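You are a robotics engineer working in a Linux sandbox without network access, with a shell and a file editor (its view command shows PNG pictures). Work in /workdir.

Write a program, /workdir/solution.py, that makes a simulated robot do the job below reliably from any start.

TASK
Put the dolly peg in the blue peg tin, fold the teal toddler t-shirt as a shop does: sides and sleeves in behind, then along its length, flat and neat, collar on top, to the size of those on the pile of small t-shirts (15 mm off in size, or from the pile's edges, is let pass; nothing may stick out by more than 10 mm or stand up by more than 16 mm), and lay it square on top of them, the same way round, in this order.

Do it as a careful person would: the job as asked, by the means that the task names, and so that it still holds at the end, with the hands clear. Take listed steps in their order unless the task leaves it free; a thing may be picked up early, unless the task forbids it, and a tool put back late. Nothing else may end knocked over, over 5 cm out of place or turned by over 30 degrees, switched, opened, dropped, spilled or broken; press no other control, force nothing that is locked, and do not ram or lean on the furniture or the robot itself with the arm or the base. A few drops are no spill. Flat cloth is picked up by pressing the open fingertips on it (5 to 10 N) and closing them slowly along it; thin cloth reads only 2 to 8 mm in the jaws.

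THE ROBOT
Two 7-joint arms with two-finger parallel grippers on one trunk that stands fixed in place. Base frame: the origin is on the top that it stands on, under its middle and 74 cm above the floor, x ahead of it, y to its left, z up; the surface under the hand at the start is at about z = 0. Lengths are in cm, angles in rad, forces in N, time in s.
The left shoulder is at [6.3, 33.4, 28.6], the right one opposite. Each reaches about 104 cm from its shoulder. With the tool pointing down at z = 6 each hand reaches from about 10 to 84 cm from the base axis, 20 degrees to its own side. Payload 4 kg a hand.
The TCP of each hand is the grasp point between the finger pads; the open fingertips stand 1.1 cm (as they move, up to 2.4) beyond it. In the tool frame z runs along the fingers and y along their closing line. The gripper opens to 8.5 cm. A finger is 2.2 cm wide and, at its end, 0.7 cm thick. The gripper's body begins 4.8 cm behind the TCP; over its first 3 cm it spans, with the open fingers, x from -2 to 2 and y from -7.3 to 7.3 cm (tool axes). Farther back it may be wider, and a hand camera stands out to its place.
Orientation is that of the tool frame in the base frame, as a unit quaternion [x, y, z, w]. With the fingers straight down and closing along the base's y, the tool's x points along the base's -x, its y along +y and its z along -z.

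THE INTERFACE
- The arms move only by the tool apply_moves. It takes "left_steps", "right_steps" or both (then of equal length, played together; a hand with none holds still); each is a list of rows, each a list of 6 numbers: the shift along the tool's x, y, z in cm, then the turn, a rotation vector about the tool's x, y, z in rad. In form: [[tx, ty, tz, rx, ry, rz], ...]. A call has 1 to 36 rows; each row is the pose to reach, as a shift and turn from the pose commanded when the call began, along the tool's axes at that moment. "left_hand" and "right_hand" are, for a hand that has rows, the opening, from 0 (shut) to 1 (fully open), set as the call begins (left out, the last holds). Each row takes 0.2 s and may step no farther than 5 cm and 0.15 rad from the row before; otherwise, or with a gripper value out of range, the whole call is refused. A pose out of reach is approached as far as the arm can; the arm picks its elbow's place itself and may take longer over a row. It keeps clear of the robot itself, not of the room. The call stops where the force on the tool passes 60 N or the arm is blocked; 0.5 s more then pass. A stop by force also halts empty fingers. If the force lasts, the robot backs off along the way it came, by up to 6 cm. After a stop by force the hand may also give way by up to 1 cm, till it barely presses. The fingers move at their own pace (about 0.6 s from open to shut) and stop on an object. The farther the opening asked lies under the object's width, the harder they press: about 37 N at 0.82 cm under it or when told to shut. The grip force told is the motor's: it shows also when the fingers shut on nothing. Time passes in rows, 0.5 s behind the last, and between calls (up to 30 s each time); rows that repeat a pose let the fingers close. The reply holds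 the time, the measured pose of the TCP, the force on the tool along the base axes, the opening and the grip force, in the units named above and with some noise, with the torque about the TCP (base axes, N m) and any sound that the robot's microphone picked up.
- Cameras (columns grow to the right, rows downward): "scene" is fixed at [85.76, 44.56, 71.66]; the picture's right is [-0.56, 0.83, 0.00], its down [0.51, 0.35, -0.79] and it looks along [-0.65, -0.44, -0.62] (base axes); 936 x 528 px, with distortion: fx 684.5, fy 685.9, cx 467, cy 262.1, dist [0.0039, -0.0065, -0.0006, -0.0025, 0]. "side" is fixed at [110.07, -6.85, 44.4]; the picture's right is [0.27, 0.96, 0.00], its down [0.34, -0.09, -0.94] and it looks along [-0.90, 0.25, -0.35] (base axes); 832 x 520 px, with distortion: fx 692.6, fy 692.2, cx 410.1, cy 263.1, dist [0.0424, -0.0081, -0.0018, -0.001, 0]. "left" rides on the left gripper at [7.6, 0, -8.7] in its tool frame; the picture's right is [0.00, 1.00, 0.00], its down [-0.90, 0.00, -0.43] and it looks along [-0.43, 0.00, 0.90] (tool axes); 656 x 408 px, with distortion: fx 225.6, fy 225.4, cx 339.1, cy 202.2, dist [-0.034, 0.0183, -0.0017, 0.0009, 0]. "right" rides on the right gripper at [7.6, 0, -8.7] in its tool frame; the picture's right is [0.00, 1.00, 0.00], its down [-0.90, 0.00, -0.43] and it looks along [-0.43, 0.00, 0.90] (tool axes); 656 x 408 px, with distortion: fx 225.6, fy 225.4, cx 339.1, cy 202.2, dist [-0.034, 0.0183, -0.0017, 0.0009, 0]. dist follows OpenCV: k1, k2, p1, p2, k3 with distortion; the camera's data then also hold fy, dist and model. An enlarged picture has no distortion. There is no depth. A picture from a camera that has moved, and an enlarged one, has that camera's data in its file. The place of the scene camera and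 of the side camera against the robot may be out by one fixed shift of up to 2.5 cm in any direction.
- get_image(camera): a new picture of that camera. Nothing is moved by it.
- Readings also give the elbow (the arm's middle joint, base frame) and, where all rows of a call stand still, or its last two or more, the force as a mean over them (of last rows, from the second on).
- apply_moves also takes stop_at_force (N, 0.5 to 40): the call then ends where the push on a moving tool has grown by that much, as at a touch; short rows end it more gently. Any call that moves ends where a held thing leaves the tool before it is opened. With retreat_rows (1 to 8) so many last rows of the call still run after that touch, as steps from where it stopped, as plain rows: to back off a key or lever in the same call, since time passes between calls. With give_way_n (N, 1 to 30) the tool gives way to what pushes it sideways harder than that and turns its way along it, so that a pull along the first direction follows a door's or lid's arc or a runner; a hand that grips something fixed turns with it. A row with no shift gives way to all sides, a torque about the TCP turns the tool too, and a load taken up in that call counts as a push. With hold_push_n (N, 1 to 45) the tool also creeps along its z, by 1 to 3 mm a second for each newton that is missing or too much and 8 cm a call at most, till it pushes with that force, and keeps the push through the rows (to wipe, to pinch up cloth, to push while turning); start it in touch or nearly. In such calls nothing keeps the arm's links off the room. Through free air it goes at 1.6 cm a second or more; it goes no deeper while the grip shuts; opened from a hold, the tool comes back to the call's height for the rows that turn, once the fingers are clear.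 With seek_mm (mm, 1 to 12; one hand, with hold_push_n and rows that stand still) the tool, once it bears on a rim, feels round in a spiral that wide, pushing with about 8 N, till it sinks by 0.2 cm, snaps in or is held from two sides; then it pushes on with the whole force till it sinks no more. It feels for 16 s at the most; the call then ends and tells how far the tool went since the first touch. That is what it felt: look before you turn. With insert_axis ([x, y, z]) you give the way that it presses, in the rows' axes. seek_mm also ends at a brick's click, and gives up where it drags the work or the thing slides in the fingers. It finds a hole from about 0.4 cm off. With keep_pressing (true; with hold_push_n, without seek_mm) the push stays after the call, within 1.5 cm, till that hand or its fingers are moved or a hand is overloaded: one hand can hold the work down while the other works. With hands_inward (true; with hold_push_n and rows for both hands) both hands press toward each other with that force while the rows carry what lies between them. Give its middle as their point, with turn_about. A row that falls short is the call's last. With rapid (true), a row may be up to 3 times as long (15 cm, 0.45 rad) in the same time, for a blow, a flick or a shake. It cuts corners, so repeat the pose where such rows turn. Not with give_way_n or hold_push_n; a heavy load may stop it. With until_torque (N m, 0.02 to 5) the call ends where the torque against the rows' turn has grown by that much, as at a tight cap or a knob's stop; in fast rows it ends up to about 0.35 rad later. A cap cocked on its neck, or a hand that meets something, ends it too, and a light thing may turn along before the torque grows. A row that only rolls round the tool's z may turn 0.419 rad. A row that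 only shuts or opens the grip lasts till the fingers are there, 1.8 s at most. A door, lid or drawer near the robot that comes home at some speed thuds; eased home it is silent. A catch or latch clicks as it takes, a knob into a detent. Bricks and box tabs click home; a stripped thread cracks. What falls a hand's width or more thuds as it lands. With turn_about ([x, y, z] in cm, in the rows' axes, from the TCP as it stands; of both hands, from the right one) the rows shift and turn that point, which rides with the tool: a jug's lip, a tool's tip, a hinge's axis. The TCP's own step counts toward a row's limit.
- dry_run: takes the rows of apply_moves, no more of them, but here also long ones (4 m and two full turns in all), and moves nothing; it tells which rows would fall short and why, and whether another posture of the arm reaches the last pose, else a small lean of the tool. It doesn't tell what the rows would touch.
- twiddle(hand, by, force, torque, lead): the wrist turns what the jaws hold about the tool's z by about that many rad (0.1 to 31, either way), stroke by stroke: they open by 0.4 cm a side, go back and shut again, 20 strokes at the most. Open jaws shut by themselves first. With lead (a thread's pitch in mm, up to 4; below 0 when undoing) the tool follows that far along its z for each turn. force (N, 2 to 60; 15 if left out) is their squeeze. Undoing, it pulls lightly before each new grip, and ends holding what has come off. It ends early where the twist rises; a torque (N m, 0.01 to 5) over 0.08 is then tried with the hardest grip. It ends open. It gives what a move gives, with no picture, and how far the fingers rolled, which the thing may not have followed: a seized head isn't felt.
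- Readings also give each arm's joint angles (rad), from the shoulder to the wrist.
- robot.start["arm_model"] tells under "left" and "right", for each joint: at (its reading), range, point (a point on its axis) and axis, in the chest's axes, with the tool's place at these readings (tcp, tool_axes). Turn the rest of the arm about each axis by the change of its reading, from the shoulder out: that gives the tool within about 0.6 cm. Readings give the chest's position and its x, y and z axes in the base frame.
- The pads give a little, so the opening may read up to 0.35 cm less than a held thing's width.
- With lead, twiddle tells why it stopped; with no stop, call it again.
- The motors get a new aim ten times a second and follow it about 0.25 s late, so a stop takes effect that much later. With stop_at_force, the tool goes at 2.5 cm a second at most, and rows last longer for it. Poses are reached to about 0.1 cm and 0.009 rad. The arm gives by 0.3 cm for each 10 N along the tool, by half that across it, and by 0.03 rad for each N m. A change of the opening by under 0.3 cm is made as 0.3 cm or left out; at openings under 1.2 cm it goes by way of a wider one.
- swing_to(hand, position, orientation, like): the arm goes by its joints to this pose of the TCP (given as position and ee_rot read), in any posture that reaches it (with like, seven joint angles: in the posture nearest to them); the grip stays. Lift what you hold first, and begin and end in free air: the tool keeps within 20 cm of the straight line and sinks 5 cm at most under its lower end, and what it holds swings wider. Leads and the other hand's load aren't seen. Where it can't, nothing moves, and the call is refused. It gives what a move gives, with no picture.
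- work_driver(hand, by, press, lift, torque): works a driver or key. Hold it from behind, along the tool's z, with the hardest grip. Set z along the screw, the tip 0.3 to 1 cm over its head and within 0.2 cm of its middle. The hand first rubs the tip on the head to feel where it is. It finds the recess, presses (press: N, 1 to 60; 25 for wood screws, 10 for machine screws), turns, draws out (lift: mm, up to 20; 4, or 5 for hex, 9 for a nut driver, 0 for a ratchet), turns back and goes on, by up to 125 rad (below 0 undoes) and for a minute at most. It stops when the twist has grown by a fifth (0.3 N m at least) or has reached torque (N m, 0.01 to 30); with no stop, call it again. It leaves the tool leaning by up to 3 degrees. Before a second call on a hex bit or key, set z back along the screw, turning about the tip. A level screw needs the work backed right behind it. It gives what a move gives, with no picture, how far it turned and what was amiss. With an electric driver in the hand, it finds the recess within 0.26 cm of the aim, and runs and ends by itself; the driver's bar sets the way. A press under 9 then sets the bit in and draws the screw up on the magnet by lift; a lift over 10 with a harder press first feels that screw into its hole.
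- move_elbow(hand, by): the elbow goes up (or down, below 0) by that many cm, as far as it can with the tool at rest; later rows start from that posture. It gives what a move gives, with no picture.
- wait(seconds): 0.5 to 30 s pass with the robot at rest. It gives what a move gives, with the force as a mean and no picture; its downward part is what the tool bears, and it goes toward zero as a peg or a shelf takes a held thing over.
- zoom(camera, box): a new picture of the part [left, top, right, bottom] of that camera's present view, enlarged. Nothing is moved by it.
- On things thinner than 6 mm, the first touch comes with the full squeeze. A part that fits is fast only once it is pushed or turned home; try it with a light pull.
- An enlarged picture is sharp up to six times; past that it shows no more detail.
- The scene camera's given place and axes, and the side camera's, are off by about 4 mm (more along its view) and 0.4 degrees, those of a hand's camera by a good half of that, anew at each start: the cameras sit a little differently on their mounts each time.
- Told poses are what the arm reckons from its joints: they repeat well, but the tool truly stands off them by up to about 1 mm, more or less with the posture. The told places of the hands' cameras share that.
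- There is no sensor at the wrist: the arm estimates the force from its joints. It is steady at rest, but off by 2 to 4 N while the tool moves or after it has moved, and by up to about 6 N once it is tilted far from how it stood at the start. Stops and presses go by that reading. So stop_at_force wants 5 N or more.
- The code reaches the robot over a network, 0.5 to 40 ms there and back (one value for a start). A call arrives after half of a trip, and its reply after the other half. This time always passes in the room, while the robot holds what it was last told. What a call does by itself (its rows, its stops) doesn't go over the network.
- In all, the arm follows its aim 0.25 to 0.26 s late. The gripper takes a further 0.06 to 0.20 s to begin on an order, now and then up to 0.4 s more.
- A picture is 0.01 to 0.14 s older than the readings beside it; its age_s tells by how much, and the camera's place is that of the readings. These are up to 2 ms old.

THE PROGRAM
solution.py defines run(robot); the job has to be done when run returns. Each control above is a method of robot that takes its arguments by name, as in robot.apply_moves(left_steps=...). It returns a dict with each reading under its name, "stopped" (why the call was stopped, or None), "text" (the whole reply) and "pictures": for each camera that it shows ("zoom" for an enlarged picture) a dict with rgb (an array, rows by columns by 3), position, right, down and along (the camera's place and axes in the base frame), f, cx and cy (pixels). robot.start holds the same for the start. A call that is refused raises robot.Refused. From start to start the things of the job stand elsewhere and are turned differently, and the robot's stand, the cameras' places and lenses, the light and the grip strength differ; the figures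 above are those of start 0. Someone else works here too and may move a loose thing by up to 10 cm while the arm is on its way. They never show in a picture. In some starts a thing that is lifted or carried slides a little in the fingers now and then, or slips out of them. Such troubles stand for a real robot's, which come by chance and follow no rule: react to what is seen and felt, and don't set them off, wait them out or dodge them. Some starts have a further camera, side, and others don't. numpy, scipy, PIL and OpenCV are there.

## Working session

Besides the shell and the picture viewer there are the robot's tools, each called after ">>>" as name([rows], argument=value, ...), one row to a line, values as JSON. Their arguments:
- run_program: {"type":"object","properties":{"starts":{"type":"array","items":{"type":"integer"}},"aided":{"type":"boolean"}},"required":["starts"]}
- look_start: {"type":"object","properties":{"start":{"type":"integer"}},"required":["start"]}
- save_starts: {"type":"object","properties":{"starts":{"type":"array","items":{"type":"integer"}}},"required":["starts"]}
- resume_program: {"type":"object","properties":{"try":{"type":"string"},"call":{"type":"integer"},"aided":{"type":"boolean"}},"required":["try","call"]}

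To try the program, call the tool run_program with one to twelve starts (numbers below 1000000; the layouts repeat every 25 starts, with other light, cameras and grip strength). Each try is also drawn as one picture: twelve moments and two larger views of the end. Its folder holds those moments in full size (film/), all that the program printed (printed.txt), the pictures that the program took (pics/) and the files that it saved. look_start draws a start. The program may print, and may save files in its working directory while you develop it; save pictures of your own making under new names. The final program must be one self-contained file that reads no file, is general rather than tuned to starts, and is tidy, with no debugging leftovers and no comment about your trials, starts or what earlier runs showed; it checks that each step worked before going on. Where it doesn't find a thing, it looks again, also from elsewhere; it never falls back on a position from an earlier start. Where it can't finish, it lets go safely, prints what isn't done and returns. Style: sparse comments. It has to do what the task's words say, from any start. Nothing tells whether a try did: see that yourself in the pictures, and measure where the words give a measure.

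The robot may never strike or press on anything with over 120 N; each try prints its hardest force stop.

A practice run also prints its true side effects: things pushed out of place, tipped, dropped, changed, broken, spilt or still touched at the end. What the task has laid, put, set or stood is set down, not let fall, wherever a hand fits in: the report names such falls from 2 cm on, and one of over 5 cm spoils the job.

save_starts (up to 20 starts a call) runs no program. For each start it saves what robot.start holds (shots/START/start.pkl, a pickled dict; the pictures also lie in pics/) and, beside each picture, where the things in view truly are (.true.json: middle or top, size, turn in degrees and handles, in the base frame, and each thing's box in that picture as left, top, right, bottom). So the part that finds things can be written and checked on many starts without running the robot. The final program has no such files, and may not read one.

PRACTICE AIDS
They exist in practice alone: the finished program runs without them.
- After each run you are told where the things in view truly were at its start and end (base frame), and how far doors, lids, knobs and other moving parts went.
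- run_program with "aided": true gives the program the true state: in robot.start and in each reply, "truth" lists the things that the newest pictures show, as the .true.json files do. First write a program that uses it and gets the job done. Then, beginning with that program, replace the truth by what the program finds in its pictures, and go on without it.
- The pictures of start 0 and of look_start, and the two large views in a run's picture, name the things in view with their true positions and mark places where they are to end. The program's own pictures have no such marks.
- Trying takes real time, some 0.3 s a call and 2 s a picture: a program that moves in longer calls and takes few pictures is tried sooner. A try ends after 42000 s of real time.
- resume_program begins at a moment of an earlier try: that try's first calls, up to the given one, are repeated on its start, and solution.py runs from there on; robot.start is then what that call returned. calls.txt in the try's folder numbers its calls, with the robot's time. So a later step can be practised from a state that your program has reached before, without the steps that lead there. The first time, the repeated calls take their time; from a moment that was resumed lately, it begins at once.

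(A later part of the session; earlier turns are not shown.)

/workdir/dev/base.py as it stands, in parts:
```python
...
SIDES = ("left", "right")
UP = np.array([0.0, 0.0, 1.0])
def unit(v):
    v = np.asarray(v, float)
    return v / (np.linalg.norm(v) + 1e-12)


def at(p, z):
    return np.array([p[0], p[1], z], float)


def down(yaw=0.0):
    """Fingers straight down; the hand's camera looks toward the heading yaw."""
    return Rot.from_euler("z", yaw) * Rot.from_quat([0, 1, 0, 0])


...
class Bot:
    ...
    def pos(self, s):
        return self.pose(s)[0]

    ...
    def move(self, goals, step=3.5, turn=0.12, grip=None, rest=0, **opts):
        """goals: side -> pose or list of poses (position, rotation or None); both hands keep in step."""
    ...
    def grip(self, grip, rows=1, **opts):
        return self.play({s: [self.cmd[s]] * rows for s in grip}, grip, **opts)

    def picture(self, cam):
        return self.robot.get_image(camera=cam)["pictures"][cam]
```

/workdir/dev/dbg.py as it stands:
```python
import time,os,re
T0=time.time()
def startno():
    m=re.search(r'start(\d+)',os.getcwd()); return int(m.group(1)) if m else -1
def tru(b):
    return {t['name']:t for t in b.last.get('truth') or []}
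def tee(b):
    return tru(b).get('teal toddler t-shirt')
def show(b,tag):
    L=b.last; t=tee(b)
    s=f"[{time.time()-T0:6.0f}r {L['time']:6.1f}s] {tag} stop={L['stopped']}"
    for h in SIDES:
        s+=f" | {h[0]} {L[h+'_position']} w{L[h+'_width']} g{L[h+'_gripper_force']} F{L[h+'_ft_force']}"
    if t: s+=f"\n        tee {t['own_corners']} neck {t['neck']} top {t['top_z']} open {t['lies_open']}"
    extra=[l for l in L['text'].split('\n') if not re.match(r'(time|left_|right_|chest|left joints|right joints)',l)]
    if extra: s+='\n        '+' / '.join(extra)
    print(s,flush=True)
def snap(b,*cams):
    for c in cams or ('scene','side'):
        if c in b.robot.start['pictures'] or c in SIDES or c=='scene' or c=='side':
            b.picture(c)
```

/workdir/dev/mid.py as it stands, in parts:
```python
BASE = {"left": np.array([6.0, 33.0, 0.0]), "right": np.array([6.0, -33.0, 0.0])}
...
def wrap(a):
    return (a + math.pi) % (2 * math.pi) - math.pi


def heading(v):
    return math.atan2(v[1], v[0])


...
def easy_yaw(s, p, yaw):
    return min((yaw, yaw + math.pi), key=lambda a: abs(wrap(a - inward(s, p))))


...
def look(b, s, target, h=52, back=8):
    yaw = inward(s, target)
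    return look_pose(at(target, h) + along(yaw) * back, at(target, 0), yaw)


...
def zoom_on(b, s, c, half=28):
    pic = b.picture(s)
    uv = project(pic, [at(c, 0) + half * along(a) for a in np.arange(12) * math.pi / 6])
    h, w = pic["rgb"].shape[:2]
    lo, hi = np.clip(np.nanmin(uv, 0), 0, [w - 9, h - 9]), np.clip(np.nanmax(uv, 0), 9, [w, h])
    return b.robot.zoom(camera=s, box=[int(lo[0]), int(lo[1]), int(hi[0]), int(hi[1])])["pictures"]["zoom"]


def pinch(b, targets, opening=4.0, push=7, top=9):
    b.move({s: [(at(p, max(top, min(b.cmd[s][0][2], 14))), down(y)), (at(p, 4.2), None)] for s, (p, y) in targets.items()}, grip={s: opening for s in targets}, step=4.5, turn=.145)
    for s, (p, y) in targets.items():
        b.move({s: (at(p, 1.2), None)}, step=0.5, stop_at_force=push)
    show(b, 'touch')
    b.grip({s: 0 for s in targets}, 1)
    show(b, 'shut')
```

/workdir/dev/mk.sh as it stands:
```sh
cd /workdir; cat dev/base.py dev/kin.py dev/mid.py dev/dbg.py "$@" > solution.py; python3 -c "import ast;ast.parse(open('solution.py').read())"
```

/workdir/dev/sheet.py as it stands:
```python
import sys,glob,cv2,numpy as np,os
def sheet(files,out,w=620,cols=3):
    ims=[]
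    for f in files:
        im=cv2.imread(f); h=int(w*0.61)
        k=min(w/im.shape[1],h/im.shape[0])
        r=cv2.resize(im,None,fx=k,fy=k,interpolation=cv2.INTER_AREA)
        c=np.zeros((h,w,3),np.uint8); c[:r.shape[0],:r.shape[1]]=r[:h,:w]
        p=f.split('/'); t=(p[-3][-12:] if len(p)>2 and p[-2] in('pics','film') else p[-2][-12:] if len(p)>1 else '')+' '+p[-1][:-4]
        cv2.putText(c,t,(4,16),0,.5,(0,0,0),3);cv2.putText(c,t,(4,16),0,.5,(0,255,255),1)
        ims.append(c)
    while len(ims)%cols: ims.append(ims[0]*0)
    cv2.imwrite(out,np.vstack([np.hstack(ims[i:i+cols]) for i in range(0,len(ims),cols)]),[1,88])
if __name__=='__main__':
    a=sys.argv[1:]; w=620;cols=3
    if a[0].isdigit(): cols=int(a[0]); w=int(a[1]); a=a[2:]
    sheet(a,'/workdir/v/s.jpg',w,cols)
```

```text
truly, at the end (base frame, cm): dolly peg middle [46.0, -41.2, 0.8], turned -105.0 degrees; peg tin top [57.6, -29.2, 0.4], turned -126.0 degrees; teal toddler t-shirt middle [42.2, 9.1, 1.9], its own corners (two of the hem, then the upper outer ends) [[42.7, 12.8, 0.1], [39.8, -7.5, 0.2], [42.5, -5.7, 0.1], [41.6, 30.3, 3.5]], the middle of its top edge [43.1, 12.3, 1.2], 37% lying open; green tape gun middle [37.9, 34.4, 2.9], turned 5.0 degrees; brown carton right top flap middle [43.0, 53.0, 0.4], turned to -0.0 degrees (shut 90.0, open 0.0); brown carton right wall middle [34.5, 53.0, 0.4], turned to 2.0 degrees (shut 90.0, open 0.0); brown carton back top flap middle [43.4, 56.5, 1.1], turned to 0.0 degrees (shut 90.0, open 0.0); brown carton back wall middle [34.5, 56.5, 1.1], turned to 178.0 degrees (shut 90.0, open 0.0); brown carton right bottom flap middle [26.0, 53.0, 0.4], turned to -0.0 degrees (shut 90.0, open 0.0); brown carton back bottom flap middle [25.6, 56.5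, 1.1], turned to 0.0 degrees (shut 90.0, open 0.0)
truly, parts that move: brown carton right top flap turns from 90 (shut) to 0 (open) degrees: -0 at the start, -0 to -0 on the way, -0 at the end; brown carton right wall turns from 90 (shut) to 0 (open) degrees: 2 at the start, 2 to 2 on the way, 2 at the end; brown carton back top flap turns from 90 (shut) to 0 (open) degrees: 0 at the start, 0 to 0 on the way, 0 at the end; brown carton back wall turns from 90 (shut) to 0 (open) degrees: 178 at the start, 178 to 178 on the way, 178 at the end; brown carton right bottom flap turns from 90 (shut) to 0 (open) degrees: -0 at the start, -0 to -0 on the way, -0 at the end; brown carton back bottom flap turns from 90 (shut) to 0 (open) degrees: 0 at the start, 0 to 0 on the way, 0 at the end
1, -10.0, 1.5] top 6.0 open 0.24
[0.721, 0.311, -0.07, 1.784, 0.023, 1.049, 0.281] [-0.04, 0.068, 0.026, 1.651, -0.003, 1.421, 0.065]
[    43r   18.2s] touch stop=stopped in row 6 (left hand): the force on the tool changed by as much as was asked; the commanded pose now lies on the row's line, as far along as the tool got | l [34.6, 4.98, 2.52] w3.99 g0.3 F[-0.7, 0.0, 2.0] | r [39.99, -34.98, 35.01] w8.51 g0.1 F[1.4, 0.6, -0.9]
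        tee [[29.5, -3.7, 0.2], [34.8, -11.2, 1.5], [41.8, -14.0, 1.1], [37.8, 6.6, 0.1]] neck [48.1, -10.0, 1.5] top 6.0 open 0.24
        stopped in row 6 (left hand): the force on the tool changed by as much as was asked; the commanded pose now lies on the row's line, as far along as the tool got
[    74r   19.9s] shut stop=None | l [34.63, 4.94, 2.66] w0.36 g36.1 F[-0.4, 1.6, 5.6] | r [39.99, -34.97, 35.01] w8.51 g0.1 F[1.4, 0.7, -1.0]
        tee [[29.5, -3.7, 0.2], [34.9, -11.1, 1.6], [41.8, -13.9, 1.4], [36.3, 5.9, 0.1]] neck [48.2, -9.8, 1.6] top 5.9 open 0.23
[   140r   23.1s] lift stop=None | l [40.98, -8.16, 45.27] w0.36 g35.5 F[-0.5, 0.9, -1.8] | r [39.99, -34.99, 35.01] w8.51 g0.0 F[1.5, 0.6, -1.1]
        tee [[49.5, -9.9, 18.1], [37.8, -8.6, 2.3], [42.4, -10.1, 2.2], [41.3, -6.2, 41.8]] neck [49.3, -9.4, 22.0] top 44.4 open 0.12
        left hand out of reach, approached as far as the arm can: row 12 (row 12: joint 6 at its end (1 is at the shoulder); short by 4.3 cm and 0.035 rad)
[   203r   26.5s] laid stop=stopped in row 13 (left hand): the force on the tool passed its limit at 84 N (the readings are from after the stop); the commanded pose is now the measured one | l [41.88, 29.31, 7.83] w0.36 g36.3 F[-0.7, -2.0, 2.6] | r [39.99, -34.97, 35.02] w8.51 g0.1 F[1.1, 0.4, -0.2]
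        tee [[42.7, 12.8, 0.1], [39.8, -7.5, 0.2], [42.5, -5.7, 0.1], [41.6, 30.3, 3.5]] neck [43.1, 12.3, 1.2] top 7.0 open 0.37
        stops so far: 1, the hardest at 84 N / stopped in row 13 (left hand): the force on the tool passed its limit at 84 N (the readings are from after the stop); the commanded pose is now the measured one
[   246r   28.8s] look stop=None | l [41.89, 29.34, 7.83] w0.36 g35.0 F[-0.5, -1.1, 2.4] | r [33.29, -1.87, 41.69] w8.51 g0.1 F[1.7, 1.0, 0.6]
        tee [[42.7, 12.8, 0.1], [39.8, -7.5, 0.2], [42.5, -5.7, 0.1], [41.6, 30.3, 3.5]] neck [43.1, 12.3, 1.2] top 7.0 open 0.37
        stops so far: 1, the hardest at 84 N
[0.115, 0.49, 0.031, 2.108, -0.04, 0.545, 0.733] [0.44, 0.073, -0.443, 1.47, 0.038, 1.356, -0.033]

start 22: the program ran to its end; ended at 31 s after 14 calls; force stops 0; side effects: duck tee is still touched; picture: runs/005_start22/film.png
truly, at the start (base frame, cm): dolly peg middle [45.1, -41.7, 0.8], turned -78.0 degrees; peg tin top [48.9, -27.7, 0.4], turned -93.0 degrees; teal toddler t-shirt middle [34.9, -8.0, 2.3], its own corners (two of the hem, then the upper outer ends) [[26.0, -10.0, 0.2], [33.0, -15.9, 1.5], [40.4, -16.8, 1.1], [31.4, 2.1, 0.1]], the middle of its top edge [45.6, -11.4, 1.5], 24% lying open; folded red t-shirt middle [25.8, -36.1, 3.0], turned -94.0 degrees; folded cream t-shirt middle [26.3, -36.8, 1.0], turned -96.0 degrees; blue peg tin middle [48.9, -27.7, 1.8], turned -93.0 degrees
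truly, at the end (base frame, cm): dolly peg middle [45.1, -41.7, 0.8], turned -78.0 degrees; peg tin top [48.9, -27.7, 0.4], turned -93.0 degrees; teal toddler t-shirt middle [43.0, 11.7, 1.5], its own corners (two of the hem, then the upper outer ends) [[43.4, 13.1, 0.1], [41.0, -8.5, 0.7], [40.8, -5.1, 0.1], [41.0, 32.2, 1.5]], the middle of its top edge [44.6, 13.7, 1.6], 39% lying open; green tape gun middle [32.7, 34.4, 2.9], turned 6.0 degrees; brown carton right top flap middle [38.0, 53.0, 0.4], turned to -0.0 degrees (shut 90.0, open 0.0); brown carton right wall middle [29.5, 53.0, 0.4], turned to 2.0 degrees (shut 90.0, open 0.0); brown carton back top flap middle [38.4, 56.5, 1.1], turned to 0.0 degrees (shut 90.0, open 0.0); brown carton back wall middle [29.5, 56.5, 1.1], turned to 178.0 degrees (shut 90.0, open 0.0); brown carton right bottom flap middle [21.0, 53.0, 0.4], turned to -0.0 degrees (shut 90.0, open 0.0); brown carton back bottom flap middle [20.6, 56.5, 1.1], turned to 0.0 degrees (shut 90.0, open 0.0); brown carton front top flap middle [38.4, 71.5, 0.2], turned to 0.0 degrees (shut 90.0, open 0.0); brown carton left top flap middle [38.0, 75.0, 0.8], turned to 0.0 degrees (shut 90.0, open 0.0)
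truly, parts that move: brown carton right top flap turns from 90 (shut) to 0 (open) degrees: -0 at the start, -0 to -0 on the way, -0 at the end; brown carton right wall turns from 90 (shut) to 0 (open) degrees: 2 at the start, 2 to 2 on the way, 2 at the end; brown carton back top flap turns from 90 (shut) to 0 (open) degrees: 0 at the start, 0 to 0 on the way, 0 at the end; brown carton back wall turns from 90 (shut) to 0 (open) degrees: 178 at the start, 178 to 178 on the way, 178 at the end; brown carton right bottom flap turns from 90 (shut) to 0 (open) degrees: -0 at the start, -0 to -0 on the way, -0 at the end; brown carton back bottom flap turns from 90 (shut) to 0 (open) degrees: 0 at the start, 0 to 0 on the way, 0 at the end; brown carton front top flap turns from 90 (shut) to 0 (open) degrees: 0 at the start, 0 to 0 on the way, 0 at the end; brown carton left top flap turns from 90 (shut) to 0 (open) degrees: 0 at the start, 0 to 0 on the way, 0 at the end
8.52 g0.1 F[0.0, -0.1, -0.1]
        tee [[26.0, -10.0, 0.2], [33.0, -15.9, 1.5], [40.4, -16.8, 1.1], [31.4, 2.1, 0.1]] neck [45.6, -11.4, 1.5] top 6.0 open 0.24
[    12r   16.1s] swing stop=None | l [28.64, -0.24, 22.03] w8.52 g0.0 F[0.8, 0.9, 1.1] | r [40.0, -35.06, 35.0] w8.52 g0.0 F[-0.7, -2.1, 0.3]
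        tee [[26.0, -10.0, 0.2], [33.0, -15.9, 1.5], [40.4, -16.8, 1.1], [31.4, 2.1, 0.1]] neck [45.6, -11.4, 1.5] top 6.0 open 0.24
[0.998, 0.312, 0.037, 1.78, -0.012, 1.051, -0.124] [0.002, 0.072, 0.073, 1.648, -0.007, 1.426, 0.075]
[    42r   19.4s] touch stop=stopped in row 6 (left hand): the force on the tool changed by as much as was asked; the commanded pose now lies on the row's line, as far along as the tool got | l [28.68, -0.31, 2.5] w4.0 g0.0 F[-0.5, 0.0, 3.4] | r [39.99, -35.06, 34.99] w8.52 g0.0 F[-0.7, -2.2, 0.8]
        tee [[26.0, -10.0, 0.2], [33.0, -15.9, 1.5], [40.4, -16.8, 1.1], [31.4, 2.0, 0.1]] neck [45.6, -11.4, 1.5] top 6.0 open 0.24
        stopped in row 6 (left hand): the force on the tool changed by as much as was asked; the commanded pose now lies on the row's line, as far along as the tool got
[    85r   21.5s] shut stop=None | l [28.7, -0.33, 2.64] w0.44 g21.1 F[1.3, -0.1, 4.9] | r [39.99, -35.06, 34.99] w8.52 g0.1 F[-0.7, -2.4, 0.8]
        tee [[26.0, -10.0, 0.2], [33.0, -15.9, 1.5], [40.5, -16.8, 1.3], [30.2, 1.1, 0.1]] neck [45.6, -11.3, 1.5] top 5.9 open 0.23
[   155r   24.8s] lift stop=None | l [40.52, -8.63, 45.93] w0.4 g20.4 F[1.3, 1.3, 0.4] | r [39.99, -35.06, 35.0] w8.52 g0.0 F[-0.7, -2.5, 0.9]
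        tee [[44.9, -0.6, 18.7], [39.0, -12.0, 3.0], [42.5, -7.5, 2.9], [39.4, -6.9, 42.7]] neck [44.9, -2.2, 22.3] top 45.1 open 0.13
        left hand out of reach, approached as far as the arm can: row 13 (row 13: joint 6 at its end (1 is at the shoulder); short by 3.6 cm and 0.14 rad)
[   221r   28.2s] laid stop=None | l [42.08, 31.95, 5.0] w0.4 g20.7 F[-0.4, 0.5, 2.3] | r [39.99, -35.06, 35.0] w8.52 g0.1 F[-0.8, -2.3, 0.8]
        tee [[43.4, 13.1, 0.1], [41.0, -8.5, 0.7], [40.8, -5.1, 0.1], [41.1, 32.1, 1.5]] neck [44.6, 13.7, 1.6] top 4.1 open 0.39
[   270r   31.1s] look stop=None | l [41.97, 31.96, 5.01] w0.4 g20.4 F[0.4, -0.9, 2.7] | r [33.35, -1.93, 41.69] w8.52 g0.2 F[-0.5, -1.5, -0.2]
        tee [[43.4, 13.1, 0.1], [41.0, -8.5, 0.7], [40.8, -5.1, 0.1], [41.0, 32.2, 1.5]] neck [44.6, 13.7, 1.6] top 4.1 open 0.39
[0.105, 0.555, 0.127, 2.147, -0.204, 0.442, -0.127] [0.478, 0.07, -0.401, 1.471, 0.037, 1.354, -0.028]

start 2: the program ran to its end; ended at 34 s after 14 calls; force stops 0; side effects: duck tee is still touched; picture: runs/005_start2/film.png
truly, at the start (base frame, cm): dolly peg middle [44.8, -16.9, 0.8], turned -115.0 degrees; peg tin top [59.0, -24.9, 0.4], turned -72.0 degrees; teal toddler t-shirt middle [37.8, -0.4, 2.3], its own corners (two of the hem, then the upper outer ends) [[28.7, -0.1, 0.2], [34.0, -7.5, 1.5], [41.0, -10.3, 1.1], [36.9, 10.3, 0.1]], the middle of its top edge [47.4, -6.3, 1.5], 24% lying open; blue peg tin middle [59.0, -24.9, 1.8], turned -72.0 degrees; folded red t-shirt middle [21.6, -17.6, 3.0], turned -91.0 degrees; folded cream t-shirt middle [22.2, -18.3, 1.0], turned -93.0 degrees; green tape gun middle [37.9, 44.2, 2.9], turned 5.0 degrees
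truly, at the end (base frame, cm): dolly peg middle [44.8, -16.9, 0.8], turned -115.0 degrees; peg tin top [59.0, -24.9, 0.4], turned -72.0 degrees; teal toddler t-shirt middle [41.5, 11.8, 1.9], its own corners (two of the hem, then the upper outer ends) [[41.4, 15.6, 0.2], [37.4, -0.4, 0.2], [43.4, -4.7, 0.3], [44.2, 33.2, 0.3]], the middle of its top edge [47.6, 11.0, 0.3], 34% lying open; green tape gun middle [37.9, 44.2, 2.9], turned 5.0 degrees; brown carton right top flap middle [43.0, 63.0, 0.4], turned to -0.0 degrees (shut 90.0, open 0.0); brown carton back top flap middle [43.4, 66.5, 1.1], turned to 0.0 degrees (shut 90.0, open 0.0); brown carton right bottom flap middle [26.0, 63.0, 0.4], turned to -0.0 degrees (shut 90.0, open 0.0); brown carton back wall middle [34.5, 66.5, 1.1], turned to 178.0 degrees (shut 90.0, open 0.0); brown carton back bottom flap middle [25.6, 66.5, 1.1], turned to 0.0 degrees (shut 90.0, open 0.0); folded red t-shirt middle [21.6, -17.6, 3.0], turned -91.0 degrees
truly, parts that move: brown carton right top flap turns from 90 (shut) to 0 (open) degrees: -0 at the start, -0 to -0 on the way, -0 at the end; brown carton back top flap turns from 90 (shut) to 0 (open) degrees: 0 at the start, 0 to 0 on the way, 0 at the end; brown carton right bottom flap turns from 90 (shut) to 0 (open) degrees: -0 at the start, -0 to -0 on the way, -0 at the end; brown carton back wall turns from 90 (shut) to 0 (open) degrees: 178 at the start, 178 to 178 on the way, 178 at the end; brown carton back bottom flap turns from 90 (shut) to 0 (open) degrees: 0 at the start, 0 to 0 on the way, 0 at the end
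30.99] w8.5 g0.1 F[0.0, 0.0, 0.0]
        tee [[28.7, -0.1, 0.2], [34.0, -7.5, 1.5], [41.0, -10.3, 1.1], [36.9, 10.3, 0.1]] neck [47.4, -6.3, 1.5] top 6.0 open 0.24
[    11r   14.4s] swing stop=None | l [33.64, 8.64, 22.02] w8.5 g0.1 F[-2.5, 0.7, -1.6] | r [39.98, -34.98, 35.01] w8.5 g0.0 F[-1.0, 0.3, -0.7]
        tee [[28.7, -0.1, 0.2], [34.0, -7.5, 1.5], [41.0, -10.3, 1.1], [36.9, 10.3, 0.1]] neck [47.4, -6.3, 1.5] top 6.0 open 0.24
[0.635, 0.248, -0.105, 1.874, 0.031, 1.023, 0.325] [-0.188, 0.077, -0.136, 1.641, 0.01, 1.428, 0.052]
[    39r   17.6s] touch stop=stopped in row 5 (left hand): the force on the tool changed by as much as was asked; the commanded pose now lies on the row's line, as far along as the tool got | l [33.62, 8.61, 2.48] w4.09 g0.4 F[-1.5, -1.0, 0.1] | r [39.98, -34.98, 35.0] w8.5 g0.1 F[-0.8, 0.3, -0.8]
        tee [[28.7, -0.1, 0.2], [34.0, -7.5, 1.5], [41.0, -10.3, 1.1], [36.9, 10.3, 0.1]] neck [47.4, -6.3, 1.5] top 6.0 open 0.24
        stopped in row 5 (left hand): the force on the tool changed by as much as was asked; the commanded pose now lies on the row's line, as far along as the tool got
[   162r   23.1s] shut stop=None | l [33.62, 8.54, 2.64] w0.45 g10.5 F[-1.7, -0.5, 3.3] | r [39.98, -34.97, 35.0] w8.5 g0.0 F[-1.0, 0.1, -0.7]
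        tee [[28.7, 0.0, 0.2], [34.1, -7.4, 1.5], [41.1, -10.2, 1.3], [35.4, 9.7, 0.1]] neck [47.4, -6.1, 1.6] top 5.9 open 0.23
[   239r   27.0s] lift stop=None | l [41.0, -7.73, 45.55] w0.38 g10.1 F[-1.5, 0.8, -3.1] | r [39.99, -34.97, 35.0] w8.5 g0.0 F[-1.1, 0.1, -0.7]
        tee [[49.0, -11.1, 19.1], [36.4, -7.5, 3.2], [39.4, -10.4, 3.3], [42.1, -5.6, 41.7]] neck [45.9, -12.4, 22.4] top 44.7 open 0.13
        left hand out of reach, approached as far as the arm can: row 12 (row 12: joint 6 at its end (1 is at the shoulder); short by 4.3 cm and 0.105 rad)
[   299r   30.5s] laid stop=None | l [42.27, 32.07, 5.04] w0.38 g10.5 F[-1.5, -0.4, -0.1] | r [39.98, -34.97, 35.01] w8.5 g0.0 F[-1.2, 0.2, -0.7]
        tee [[41.4, 15.6, 0.2], [37.4, -0.4, 0.2], [43.4, -4.7, 0.3], [44.2, 33.2, 0.3]] neck [47.6, 11.0, 0.3] top 5.3 open 0.34
[   343r   33.5s] look stop=None | l [42.26, 32.07, 5.02] w0.38 g9.8 F[-1.8, -0.7, -0.2] | r [33.34, -1.98, 41.6] w8.5 g0.0 F[0.5, 0.8, -0.5]
        tee [[41.4, 15.6, 0.2], [37.4, -0.4, 0.2], [43.4, -4.7, 0.3], [44.2, 33.2, 0.3]] neck [47.6, 11.0, 0.3] top 5.3 open 0.34
[0.038, 0.562, 0.028, 2.122, -0.047, 0.461, 1.864] [0.309, 0.08, -0.588, 1.473, 0.056, 1.349, -0.047]

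start 43: the program ran to its end; ended at 29 s after 14 calls; force stops 0; side effects: duck tee is still touched; picture: runs/005_start43/film.png
truly, at the start (base frame, cm): dolly peg middle [42.1, -27.7, 0.8], turned -107.0 degrees; peg tin top [60.9, -19.9, 0.4], turned 65.0 degrees; teal toddler t-shirt middle [41.7, 5.1, 2.3], its own corners (two of the hem, then the upper outer ends) [[32.8, 3.5, 0.2], [39.5, -2.7, 1.5], [46.9, -4.0, 1.1], [38.7, 15.4, 0.1]], the middle of its top edge [52.3, 1.3, 1.5], 24% lying open; folded red t-shirt middle [25.2, -23.6, 3.0], turned -109.0 degrees; folded cream t-shirt middle [25.3, -24.5, 1.0], turned -111.0 degrees; blue peg tin middle [60.9, -19.9, 1.8], turned 65.0 degrees; green tape gun middle [37.9, 44.2, 2.9], turned 5.0 degrees
truly, at the end (base frame, cm): dolly peg middle [42.1, -27.7, 0.8], turned -107.0 degrees; peg tin top [60.9, -19.9, 0.4], turned 65.0 degrees; teal toddler t-shirt middle [44.1, 12.0, 1.5], its own corners (two of the hem, then the upper outer ends) [[32.4, 11.3, 0.2], [45.6, -8.0, 0.2], [43.3, -1.7, 0.1], [40.1, 32.4, 1.4]], the middle of its top edge [43.1, 14.9, 0.3], 42% lying open; green tape gun middle [37.9, 44.2, 2.9], turned 5.0 degrees; brown carton right wall middle [34.5, 63.0, 0.4], turned to 2.0 degrees (shut 90.0, open 0.0); brown carton back top flap middle [43.4, 66.5, 1.1], turned to 0.0 degrees (shut 90.0, open 0.0); brown carton right bottom flap middle [26.0, 63.0, 0.4], turned to -0.0 degrees (shut 90.0, open 0.0); brown carton back wall middle [34.5, 66.5, 1.1], turned to 178.0 degrees (shut 90.0, open 0.0); brown carton back bottom flap middle [25.6, 66.5, 1.1], turned to 0.0 degrees (shut 90.0, open 0.0)
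truly, parts that move: brown carton right top flap turns from 90 (shut) to 0 (open) degrees: -0 at the start, -0 to -0 on the way, -0 at the end; brown carton right wall turns from 90 (shut) to 0 (open) degrees: 2 at the start, 2 to 2 on the way, 2 at the end; brown carton back top flap turns from 90 (shut) to 0 (open) degrees: 0 at the start, 0 to 0 on the way, 0 at the end; brown carton right bottom flap turns from 90 (shut) to 0 (open) degrees: -0 at the start, -0 to -0 on the way, -0 at the end; brown carton back wall turns from 90 (shut) to 0 (open) degrees: 178 at the start, 178 to 178 on the way, 178 at the end; brown carton back bottom flap turns from 90 (shut) to 0 (open) degrees: 0 at the start, 0 to 0 on the way, 0 at the end
[35.88, -28.77, 34.28] w8.52 g0.0 F[0.1, 0.0, -0.1]
        tee [[32.8, 3.5, 0.2], [39.5, -2.7, 1.5], [46.9, -4.0, 1.1], [38.7, 15.4, 0.1]] neck [52.3, 1.3, 1.5] top 6.0 open 0.24
[    11r   14.1s] swing stop=None | l [35.75, 13.07, 21.98] w8.52 g0.1 F[1.0, 0.4, -1.1] | r [39.99, -35.02, 34.99] w8.52 g0.0 F[1.0, 0.0, 0.8]
        tee [[32.8, 3.5, 0.2], [39.5, -2.7, 1.5], [46.9, -4.0, 1.1], [38.7, 15.4, 0.1]] neck [52.3, 1.3, 1.5] top 6.0 open 0.24
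[0.511, 0.222, -0.094, 1.911, 0.028, 1.007, 0.251] [-0.016, 0.07, 0.051, 1.648, -0.003, 1.426, 0.068]
[    42r   17.3s] touch stop=stopped in row 5 (left hand): the force on the tool changed by as much as was asked; the commanded pose now lies on the row's line, as far along as the tool got | l [35.69, 13.09, 2.6] w2.95 g0.0 F[-0.3, 0.4, 3.7] | r [39.99, -35.0, 34.98] w8.52 g0.0 F[1.0, 0.1, 0.7]
        tee [[32.8, 3.5, 0.2], [39.5, -2.7, 1.5], [46.9, -4.0, 1.1], [38.7, 15.4, 0.1]] neck [52.3, 1.2, 1.5] top 6.0 open 0.24
        stopped in row 5 (left hand): the force on the tool changed by as much as was asked; the commanded pose now lies on the row's line, as far along as the tool got
[    79r   19.2s] shut stop=None | l [35.67, 13.09, 2.64] w0.36 g28.6 F[1.4, -1.0, 4.7] | r [39.98, -35.0, 34.98] w8.52 g0.0 F[0.9, 0.0, 0.8]
        tee [[32.8, 3.5, 0.2], [39.5, -2.6, 1.6], [46.9, -3.9, 1.3], [37.6, 14.7, 0.1]] neck [52.3, 1.4, 1.6] top 5.9 open 0.23
[   151r   22.5s] lift stop=None | l [41.04, -7.5, 45.68] w0.36 g28.8 F[0.5, 0.6, -1.6] | r [39.98, -35.01, 34.98] w8.52 g0.2 F[0.9, 0.0, 0.8]
        tee [[35.6, -13.2, 18.8], [39.8, -11.5, 2.9], [43.0, -8.2, 2.4], [38.7, -7.4, 42.9]] neck [44.8, -2.3, 21.4] top 44.6 open 0.13
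        left hand out of reach, approached as far as the arm can: row 13 (row 13: joint 6 at its end (1 is at the shoulder); short by 0.5 cm and 0.017 rad)
[   232r   26.6s] laid stop=None | l [42.27, 31.94, 5.01] w0.36 g29.5 F[0.4, -0.2, -0.2] | r [39.99, -35.0, 34.97] w8.52 g0.0 F[1.0, 0.1, 0.8]
        tee [[32.4, 11.3, 0.2], [45.6, -8.0, 0.2], [43.3, -1.7, 0.1], [40.1, 32.4, 1.5]] neck [43.1, 14.9, 0.3] top 4.0 open 0.42
[   278r   29.4s] look stop=None | l [42.22, 31.92, 5.03] w0.36 g28.5 F[0.1, -0.6, -0.2] | r [33.38, -1.96, 41.7] w8.52 g0.0 F[-0.4, 0.2, 0.4]
        tee [[32.4, 11.3, 0.2], [45.6, -8.0, 0.2], [43.3, -1.7, 0.1], [40.1, 32.4, 1.4]] neck [43.1, 14.9, 0.3] top 4.0 open 0.42
[0.054, 0.56, 0.038, 2.128, -0.051, 0.454, -0.284] [0.459, 0.07, -0.419, 1.473, 0.035, 1.353, -0.03]

start 37: the program ran to its end; ended at 35 s after 14 calls; force stops 0; side effects: jam tape gun is still touched; duck tee is still touched; picture: runs/005_start37/film.png
truly, at the start (base frame, cm): dolly peg middle [47.3, -39.7, 0.8], turned -67.0 degrees; peg tin top [59.9, -29.5, 0.4], turned -115.0 degrees; teal toddler t-shirt middle [38.8, -4.7, 2.3], its own corners (two of the hem, then the upper outer ends) [[30.9, -9.2, 0.2], [39.3, -12.7, 1.5], [46.7, -11.5, 1.1], [32.5, 4.0, 0.1]], the middle of its top edge [50.1, -4.8, 1.5], 24% lying open; folded red t-shirt middle [29.1, -31.1, 3.0], turned -59.0 degrees; folded cream t-shirt middle [29.8, -31.5, 1.0], turned -61.0 degrees; blue peg tin middle [59.9, -29.5, 1.8], turned -115.0 degrees
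truly, at the end (base frame, cm): dolly peg middle [47.3, -39.7, 0.8], turned -67.0 degrees; peg tin top [59.9, -29.5, 0.4], turned -115.0 degrees; teal toddler t-shirt middle [43.7, 12.0, 1.9], its own corners (two of the hem, then the upper outer ends) [[40.6, 12.7, 0.2], [42.9, -8.4, 0.2], [43.0, -4.1, 0.1], [40.7, 31.0, 3.0]], the middle of its top edge [40.1, 15.9, 0.2], 39% lying open; green tape gun middle [38.6, 36.4, 2.9], turned 7.0 degrees; brown carton right top flap middle [43.0, 53.0, 0.4], turned to -0.0 degrees (shut 90.0, open 0.0); brown carton right wall middle [34.5, 53.0, 0.4], turned to 2.0 degrees (shut 90.0, open 0.0); brown carton back top flap middle [43.4, 56.5, 1.1], turned to 0.0 degrees (shut 90.0, open 0.0); brown carton back wall middle [34.5, 56.5, 1.1], turned to 178.0 degrees (shut 90.0, open 0.0); brown carton right bottom flap middle [26.0, 53.0, 0.4], turned to -0.0 degrees (shut 90.0, open 0.0); brown carton back bottom flap middle [25.6, 56.5, 1.1], turned to 0.0 degrees (shut 90.0, open 0.0); brown carton front top flap middle [43.4, 71.5, 0.2], turned to 0.0 degrees (shut 90.0, open 0.0); brown carton left top flap middle [43.0, 75.0, 0.8], turned to 0.0 degrees (shut 90.0, open 0.0); brown carton left wall middle [34.5, 75.0, 0.8], turned to 2.0 degrees (shut 90.0, open 0.0)
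truly, parts that move: brown carton right top flap turns from 90 (shut) to 0 (open) degrees: -0 at the start, -0 to -0 on the way, -0 at the end; brown carton right wall turns from 90 (shut) to 0 (open) degrees: 2 at the start, 2 to 2 on the way, 2 at the end; brown carton back top flap turns from 90 (shut) to 0 (open) degrees: 0 at the start, 0 to 0 on the way, 0 at the end; brown carton back wall turns from 90 (shut) to 0 (open) degrees: 178 at the start, 178 to 178 on the way, 178 at the end; brown carton right bottom flap turns from 90 (shut) to 0 (open) degrees: -0 at the start, -0 to -0 on the way, -0 at the end; brown carton back bottom flap turns from 90 (shut) to 0 (open) degrees: 0 at the start, 0 to 0 on the way, 0 at the end; brown carton front top flap turns from 90 (shut) to 0 (open) degrees: 0 at the start, 0 to 0 on the way, 0 at the end; brown carton left top flap turns from 90 (shut) to 0 (open) degrees: 0 at the start, 0 to 0 on the way, 0 at the end
 -38.26, 32.35] w8.51 g0.1 F[-0.2, 0.1, 0.0]
        tee [[30.9, -9.2, 0.2], [39.3, -12.7, 1.5], [46.7, -11.5, 1.1], [32.5, 4.0, 0.1]] neck [50.1, -4.8, 1.5] top 6.0 open 0.24
[    11r   16.3s] swing stop=None | l [30.55, 0.9, 22.01] w8.51 g0.1 F[0.2, 0.7, -1.5] | r [39.99, -35.0, 34.93] w8.51 g0.0 F[1.0, 1.3, 0.9]
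        tee [[30.9, -9.2, 0.2], [39.3, -12.7, 1.5], [46.7, -11.5, 1.1], [32.5, 4.0, 0.1]] neck [50.1, -4.8, 1.5] top 6.0 open 0.24
[0.965, 0.316, 0.07, 1.775, -0.026, 1.052, -0.353] [-0.024, 0.068, 0.038, 1.651, 0.0, 1.421, 0.063]
[    42r   19.3s] touch stop=stopped in row 5 (left hand): the force on the tool changed by as much as was asked; the commanded pose now lies on the row's line, as far along as the tool got | l [30.61, 0.84, 2.63] w2.99 g0.3 F[-0.1, 0.0, 1.0] | r [39.99, -35.0, 34.95] w8.51 g0.1 F[0.9, 1.1, 0.9]
        tee [[30.9, -9.2, 0.2], [39.3, -12.7, 1.5], [46.7, -11.5, 1.1], [32.5, 4.0, 0.1]] neck [50.1, -4.8, 1.5] top 6.0 open 0.24
        stopped in row 5 (left hand): the force on the tool changed by as much as was asked; the commanded pose now lies on the row's line, as far along as the tool got
[   160r   24.8s] shut stop=None | l [30.6, 0.83, 2.71] w0.48 g9.6 F[0.4, -0.3, 2.1] | r [39.99, -35.0, 34.95] w8.51 g0.0 F[0.9, 1.3, 0.8]
        tee [[30.9, -9.2, 0.2], [39.3, -12.7, 1.6], [46.7, -11.4, 1.3], [31.7, 3.0, 0.1]] neck [50.0, -4.7, 1.5] top 5.9 open 0.23
[   227r   28.3s] lift stop=None | l [40.46, -8.54, 45.52] w0.44 g9.2 F[0.4, 0.5, -0.9] | r [39.98, -35.01, 34.95] w8.51 g0.1 F[1.0, 1.2, 0.8]
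        tee [[38.0, -0.3, 18.2], [40.3, -11.1, 2.4], [41.7, -6.2, 2.5], [39.1, -9.4, 41.1]] neck [39.8, -1.4, 22.0] top 44.3 open 0.13
        left hand out of reach, approached as far as the arm can: row 12 (row 12: joint 6 at its end (1 is at the shoulder); short by 4.0 cm and 0.122 rad)
[   282r   31.7s] laid stop=None | l [42.78, 31.28, 7.23] w0.4 g8.1 F[-2.0, -13.6, 50.6] | r [39.96, -35.02, 34.97] w8.51 g0.0 F[0.8, 1.1, 1.4]
        tee [[40.6, 12.7, 0.2], [42.9, -8.4, 0.2], [43.0, -4.2, 0.1], [40.7, 31.0, 3.0]] neck [40.1, 15.9, 0.2] top 6.3 open 0.39
[   331r   34.6s] look stop=None | l [42.78, 31.33, 7.22] w0.4 g8.2 F[-1.9, -13.5, 52.5] | r [33.32, -1.97, 41.71] w8.51 g0.1 F[0.9, -0.1, 0.8]
        tee [[40.6, 12.7, 0.2], [42.9, -8.4, 0.2], [43.0, -4.1, 0.1], [40.7, 31.0, 3.0]] neck [40.1, 15.9, 0.2] top 6.3 open 0.39
[0.086, 0.506, 0.058, 2.114, -0.058, 0.501, -0.323] [0.452, 0.07, -0.429, 1.473, 0.038, 1.353, -0.031]

start 49: the program ran to its end; ended at 30 s after 14 calls; force stops 0; side effects: jam tape gun is still touched; duck tee is still touched; picture: runs/005_start49/film.png
truly, at the start (base frame, cm): dolly peg middle [46.0, -41.2, 0.8], turned -105.0 degrees; peg tin top [57.6, -29.2, 0.4], turned -126.0 degrees; teal toddler t-shirt middle [38.6, -4.1, 2.3], its own corners (two of the hem, then the upper outer ends) [[29.5, -3.7, 0.2], [34.8, -11.2, 1.5], [41.8, -14.0, 1.1], [37.8, 6.7, 0.1]], the middle of its top edge [48.1, -10.0, 1.5], 24% lying open; folded red t-shirt middle [28.3, -29.4, 3.0], turned -61.0 degrees; folded cream t-shirt middle [29.0, -29.6, 1.0], turned -64.0 degrees; blue peg tin middle [57.6, -29.2, 1.8], turned -126.0 degrees
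truly, at the end (base frame, cm): dolly peg middle [46.0, -41.2, 0.8], turned -105.0 degrees; peg tin top [57.6, -29.2, 0.4], turned -126.0 degrees; teal toddler t-shirt middle [43.5, 12.4, 1.7], its own corners (two of the hem, then the upper outer ends) [[42.2, 14.2, 0.2], [42.6, -8.3, 0.6], [41.8, -4.3, 0.1], [41.2, 30.8, 2.9]], the middle of its top edge [42.9, 14.8, 0.1], 41% lying open; green tape gun middle [38.5, 36.2, 2.9], turned 6.0 degrees; brown carton right top flap middle [43.0, 53.0, 0.4], turned to -0.0 degrees (shut 90.0, open 0.0); brown carton right wall middle [34.5, 53.0, 0.4], turned to 2.0 degrees (shut 90.0, open 0.0); brown carton back top flap middle [43.4, 56.5, 1.1], turned to 0.0 degrees (shut 90.0, open 0.0); brown carton back wall middle [34.5, 56.5, 1.1], turned to 178.0 degrees (shut 90.0, open 0.0); brown carton right bottom flap middle [26.0, 53.0, 0.4], turned to -0.0 degrees (shut 90.0, open 0.0); brown carton back bottom flap middle [25.6, 56.5, 1.1], turned to 0.0 degrees (shut 90.0, open 0.0); brown carton front top flap middle [43.4, 71.5, 0.2], turned to 0.0 degrees (shut 90.0, open 0.0); brown carton left top flap middle [43.0, 75.0, 0.8], turned to 0.0 degrees (shut 90.0, open 0.0); brown carton left wall middle [34.5, 75.0, 0.8], turned to 2.0 degrees (shut 90.0, open 0.0)
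truly, parts that move: brown carton right top flap turns from 90 (shut) to 0 (open) degrees: -0 at the start, -0 to -0 on the way, -0 at the end; brown carton right wall turns from 90 (shut) to 0 (open) degrees: 2 at the start, 2 to 2 on the way, 2 at the end; brown carton back top flap turns from 90 (shut) to 0 (open) degrees: 0 at the start, 0 to 0 on the way, 0 at the end; brown carton back wall turns from 90 (shut) to 0 (open) degrees: 178 at the start, 178 to 178 on the way, 178 at the end; brown carton right bottom flap turns from 90 (shut) to 0 (open) degrees: -0 at the start, -0 to -0 on the way, -0 at the end; brown carton back bottom flap turns from 90 (shut) to 0 (open) degrees: 0 at the start, 0 to 0 on the way, 0 at the end; brown carton front top flap turns from 90 (shut) to 0 (open) degrees: 0 at the start, 0 to 0 on the way, 0 at the end; brown carton left top flap turns from 90 (shut) to 0 (open) degrees: 0 at the start, 0 to 0 on the way, 0 at the end
8.51 g0.1 F[0.1, 0.0, -0.1]
        tee [[29.5, -3.7, 0.2], [34.8, -11.2, 1.5], [41.8, -14.0, 1.1], [37.8, 6.7, 0.1]] neck [48.1, -10.0, 1.5] top 6.0 open 0.24
[    11r   15.4s] swing stop=None | l [34.46, 4.92, 22.02] w8.51 g0.1 F[0.5, 0.7, 1.0] | r [40.0, -35.03, 35.03] w8.51 g0.1 F[0.8, -0.7, -1.5]
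        tee [[29.5, -3.7, 0.2], [34.8, -11.2, 1.5], [41.8, -14.0, 1.1], [37.8, 6.7, 0.1]] neck [48.1, -10.0, 1.5] top 6.0 open 0.24
[0.709, 0.312, -0.091, 1.782, 0.035, 1.051, 0.269] [0.019, 0.072, 0.091, 1.646, -0.009, 1.429, 0.072]
[    44r   18.5s] touch stop=stopped in row 5 (left hand): the force on the tool changed by as much as was asked; the commanded pose now lies on the row's line, as far along as the tool got | l [34.47, 4.88, 2.61] w2.96 g0.0 F[-0.4, 0.2, 3.0] | r [39.99, -35.03, 35.02] w8.51 g0.2 F[0.7, -0.7, -1.6]
        tee [[29.5, -3.7, 0.2], [34.8, -11.2, 1.5], [41.8, -14.0, 1.1], [37.8, 6.6, 0.1]] neck [48.1, -10.0, 1.5] top 6.0 open 0.24
        stopped in row 5 (left hand): the force on the tool changed by as much as was asked; the commanded pose now lies on the row's line, as far along as the tool got
[    87r   20.8s] shut stop=None | l [34.46, 4.82, 2.67] w0.41 g34.2 F[-1.1, 0.6, 2.9] | r [39.99, -35.03, 35.02] w8.51 g0.0 F[0.7, -0.7, -1.4]
        tee [[29.5, -3.7, 0.2], [34.8, -11.1, 1.6], [41.8, -13.9, 1.3], [36.5, 6.2, 0.1]] neck [48.1, -9.9, 1.5] top 5.9 open 0.23
[   163r   24.4s] lift stop=None | l [41.08, -8.03, 45.44] w0.37 g34.6 F[0.2, 0.2, -0.5] | r [39.99, -35.04, 35.03] w8.51 g0.0 F[0.6, -0.5, -1.5]
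        tee [[42.4, 0.2, 18.5], [42.8, -12.7, 2.8], [43.6, -7.2, 3.0], [39.4, -7.8, 41.4]] neck [43.1, -1.1, 22.5] top 44.3 open 0.13
        left hand out of reach, approached as far as the arm can: row 14 (row 14: joint 6 at its end (1 is at the shoulder); short by 1.0 cm and 0.035 rad)
[   226r   27.7s] laid stop=None | l [42.7, 31.26, 7.2] w0.37 g34.6 F[0.3, -14.1, 51.7] | r [39.97, -35.05, 35.04] w8.51 g0.0 F[0.7, -0.8, -1.1]
        tee [[42.2, 14.2, 0.2], [42.6, -8.3, 0.6], [41.8, -4.3, 0.1], [41.2, 30.7, 2.9]] neck [42.9, 14.8, 0.1] top 6.1 open 0.41
[   268r   29.9s] look stop=None | l [42.7, 31.29, 7.2] w0.37 g34.3 F[1.5, -13.6, 52.0] | r [33.31, -1.86, 41.68] w8.51 g0.1 F[0.2, -0.7, -0.3]
        tee [[42.2, 14.2, 0.2], [42.6, -8.3, 0.6], [41.8, -4.3, 0.1], [41.2, 30.8, 2.9]] neck [42.9, 14.8, 0.1] top 6.1 open 0.41
[0.075, 0.504, 0.047, 2.119, -0.054, 0.494, -0.258] [0.494, 0.07, -0.384, 1.473, 0.033, 1.351, -0.03]
```

```bash
cd /workdir; python3 dev/sheet.py 4 470 runs/005_start*/pics/*zoom.png
```

```text
(no output)
```

View /workdir/v/s.jpg

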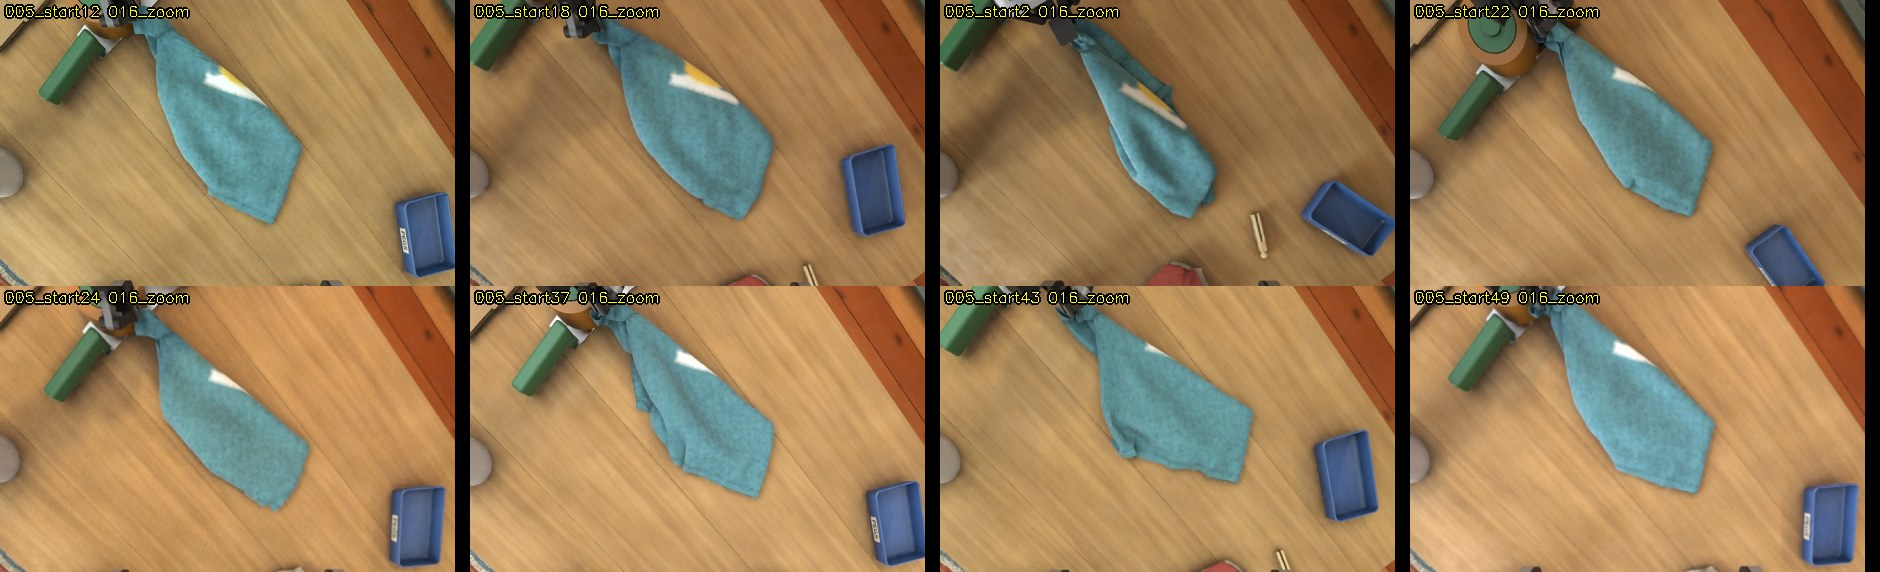

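```bash
cd /workdir; python3 - <<'E'
s=open('dev/dbg.py').read()
s=s.replace("    print(s,flush=True)\n","    log(s)\n")
s=s.replace("def startno","def log(*a):\n    with open('log.txt','a') as f: print(*a,file=f)\ndef runno():\n    return int(re.search(r'runs/(\\d+)',os.getcwd()).group(1))\ndef startno")
s=s.replace("""stop={L['stopped']}\"""","""{'STOP ' if L['stopped'] else ''}\"""")
s=s.replace("""    if extra: s+='\\n        '+' / '.join(extra)""","""    extra=[l[:170] for l in extra if 'as much as was asked' not in l]
    if extra: s+='\\n        '+' / '.join(extra)""")
open('dev/dbg.py','w').write(s)
E
cat > dev/e4.py <<'E'
def lean(s,p,r,a):
    out=unit(at(p,0)-BASE[s])
    return Rot.from_rotvec(np.cross(out,UP)*a)*r
def run(robot):
    b=Bot(robot); v=runno()%2; log('variant',v)
    p=b.pos('left')
    b.move({'left':(at(p,2.8),None)}); b.grip({'left':4}); show(b,'open')
    b.picture('left')
    oc=np.array(tee(b)['own_corners']); H1,H2=at(oc[0],0),at(oc[1],0)
    h=unit(H1-H2); n=np.cross(h,UP)
    pl,pr=H1-2*h+2*n,H2+2*h+2*n
    if v==0: yl,yr=easy_yaw('left',pl,heading(n)),easy_yaw('right',pr,heading(n))
    else: yl,yr=heading(h),heading(h)
    b.move({'left':[(at(p,12),None),(at(pl,14),down(yl))],'right':[b.cmd['right'],(at(pr,14),down(yr))]},step=4.8,turn=.145); show(b,'over')
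    pinch(b,{'left':(pl,yl),'right':(pr,yr)},opening=3)
    snap(b,'left','right','side')
    d=np.linalg.norm(pl-pr)/2+0.5
    da=wrap(math.pi/2-heading(h))
    rl,rr=down(yl+da),down(yr+da)
    tilt=Rot.from_euler('y',-0.5)
    P=lambda x,z,t:{'left':([x,12+d,z],t*rl),'right':([x,12-d,z],t*rr)}
    def go(*ws,**k): b.move({s:[w[s] for w in ws] for s in SIDES},step=4.5,turn=.145,**k)
    I=Rot.identity()
    go(P(40,25,I),P(32,48,tilt),rest=3); show(b,'hang')
    snap(b)
    go(P(26,40,tilt),P(30,33,tilt),P(58,6,I),P(60,2.9,I)); show(b,'laid')
    snap(b)
    b.grip({'left':3,'right':3}); show(b,'open')
    b.move({'left':[([60,12+d,12],None),([40,45,30],None)],'right':[([60,12-d,12],None),look(b,'right',[42,12,0])]},step=4.8,turn=.145); show(b,'look')
    zoom_on(b,'right',[42,12,0]); snap(b)
E
sh dev/mk.sh dev/e4.py
```

```text
(no output)
```

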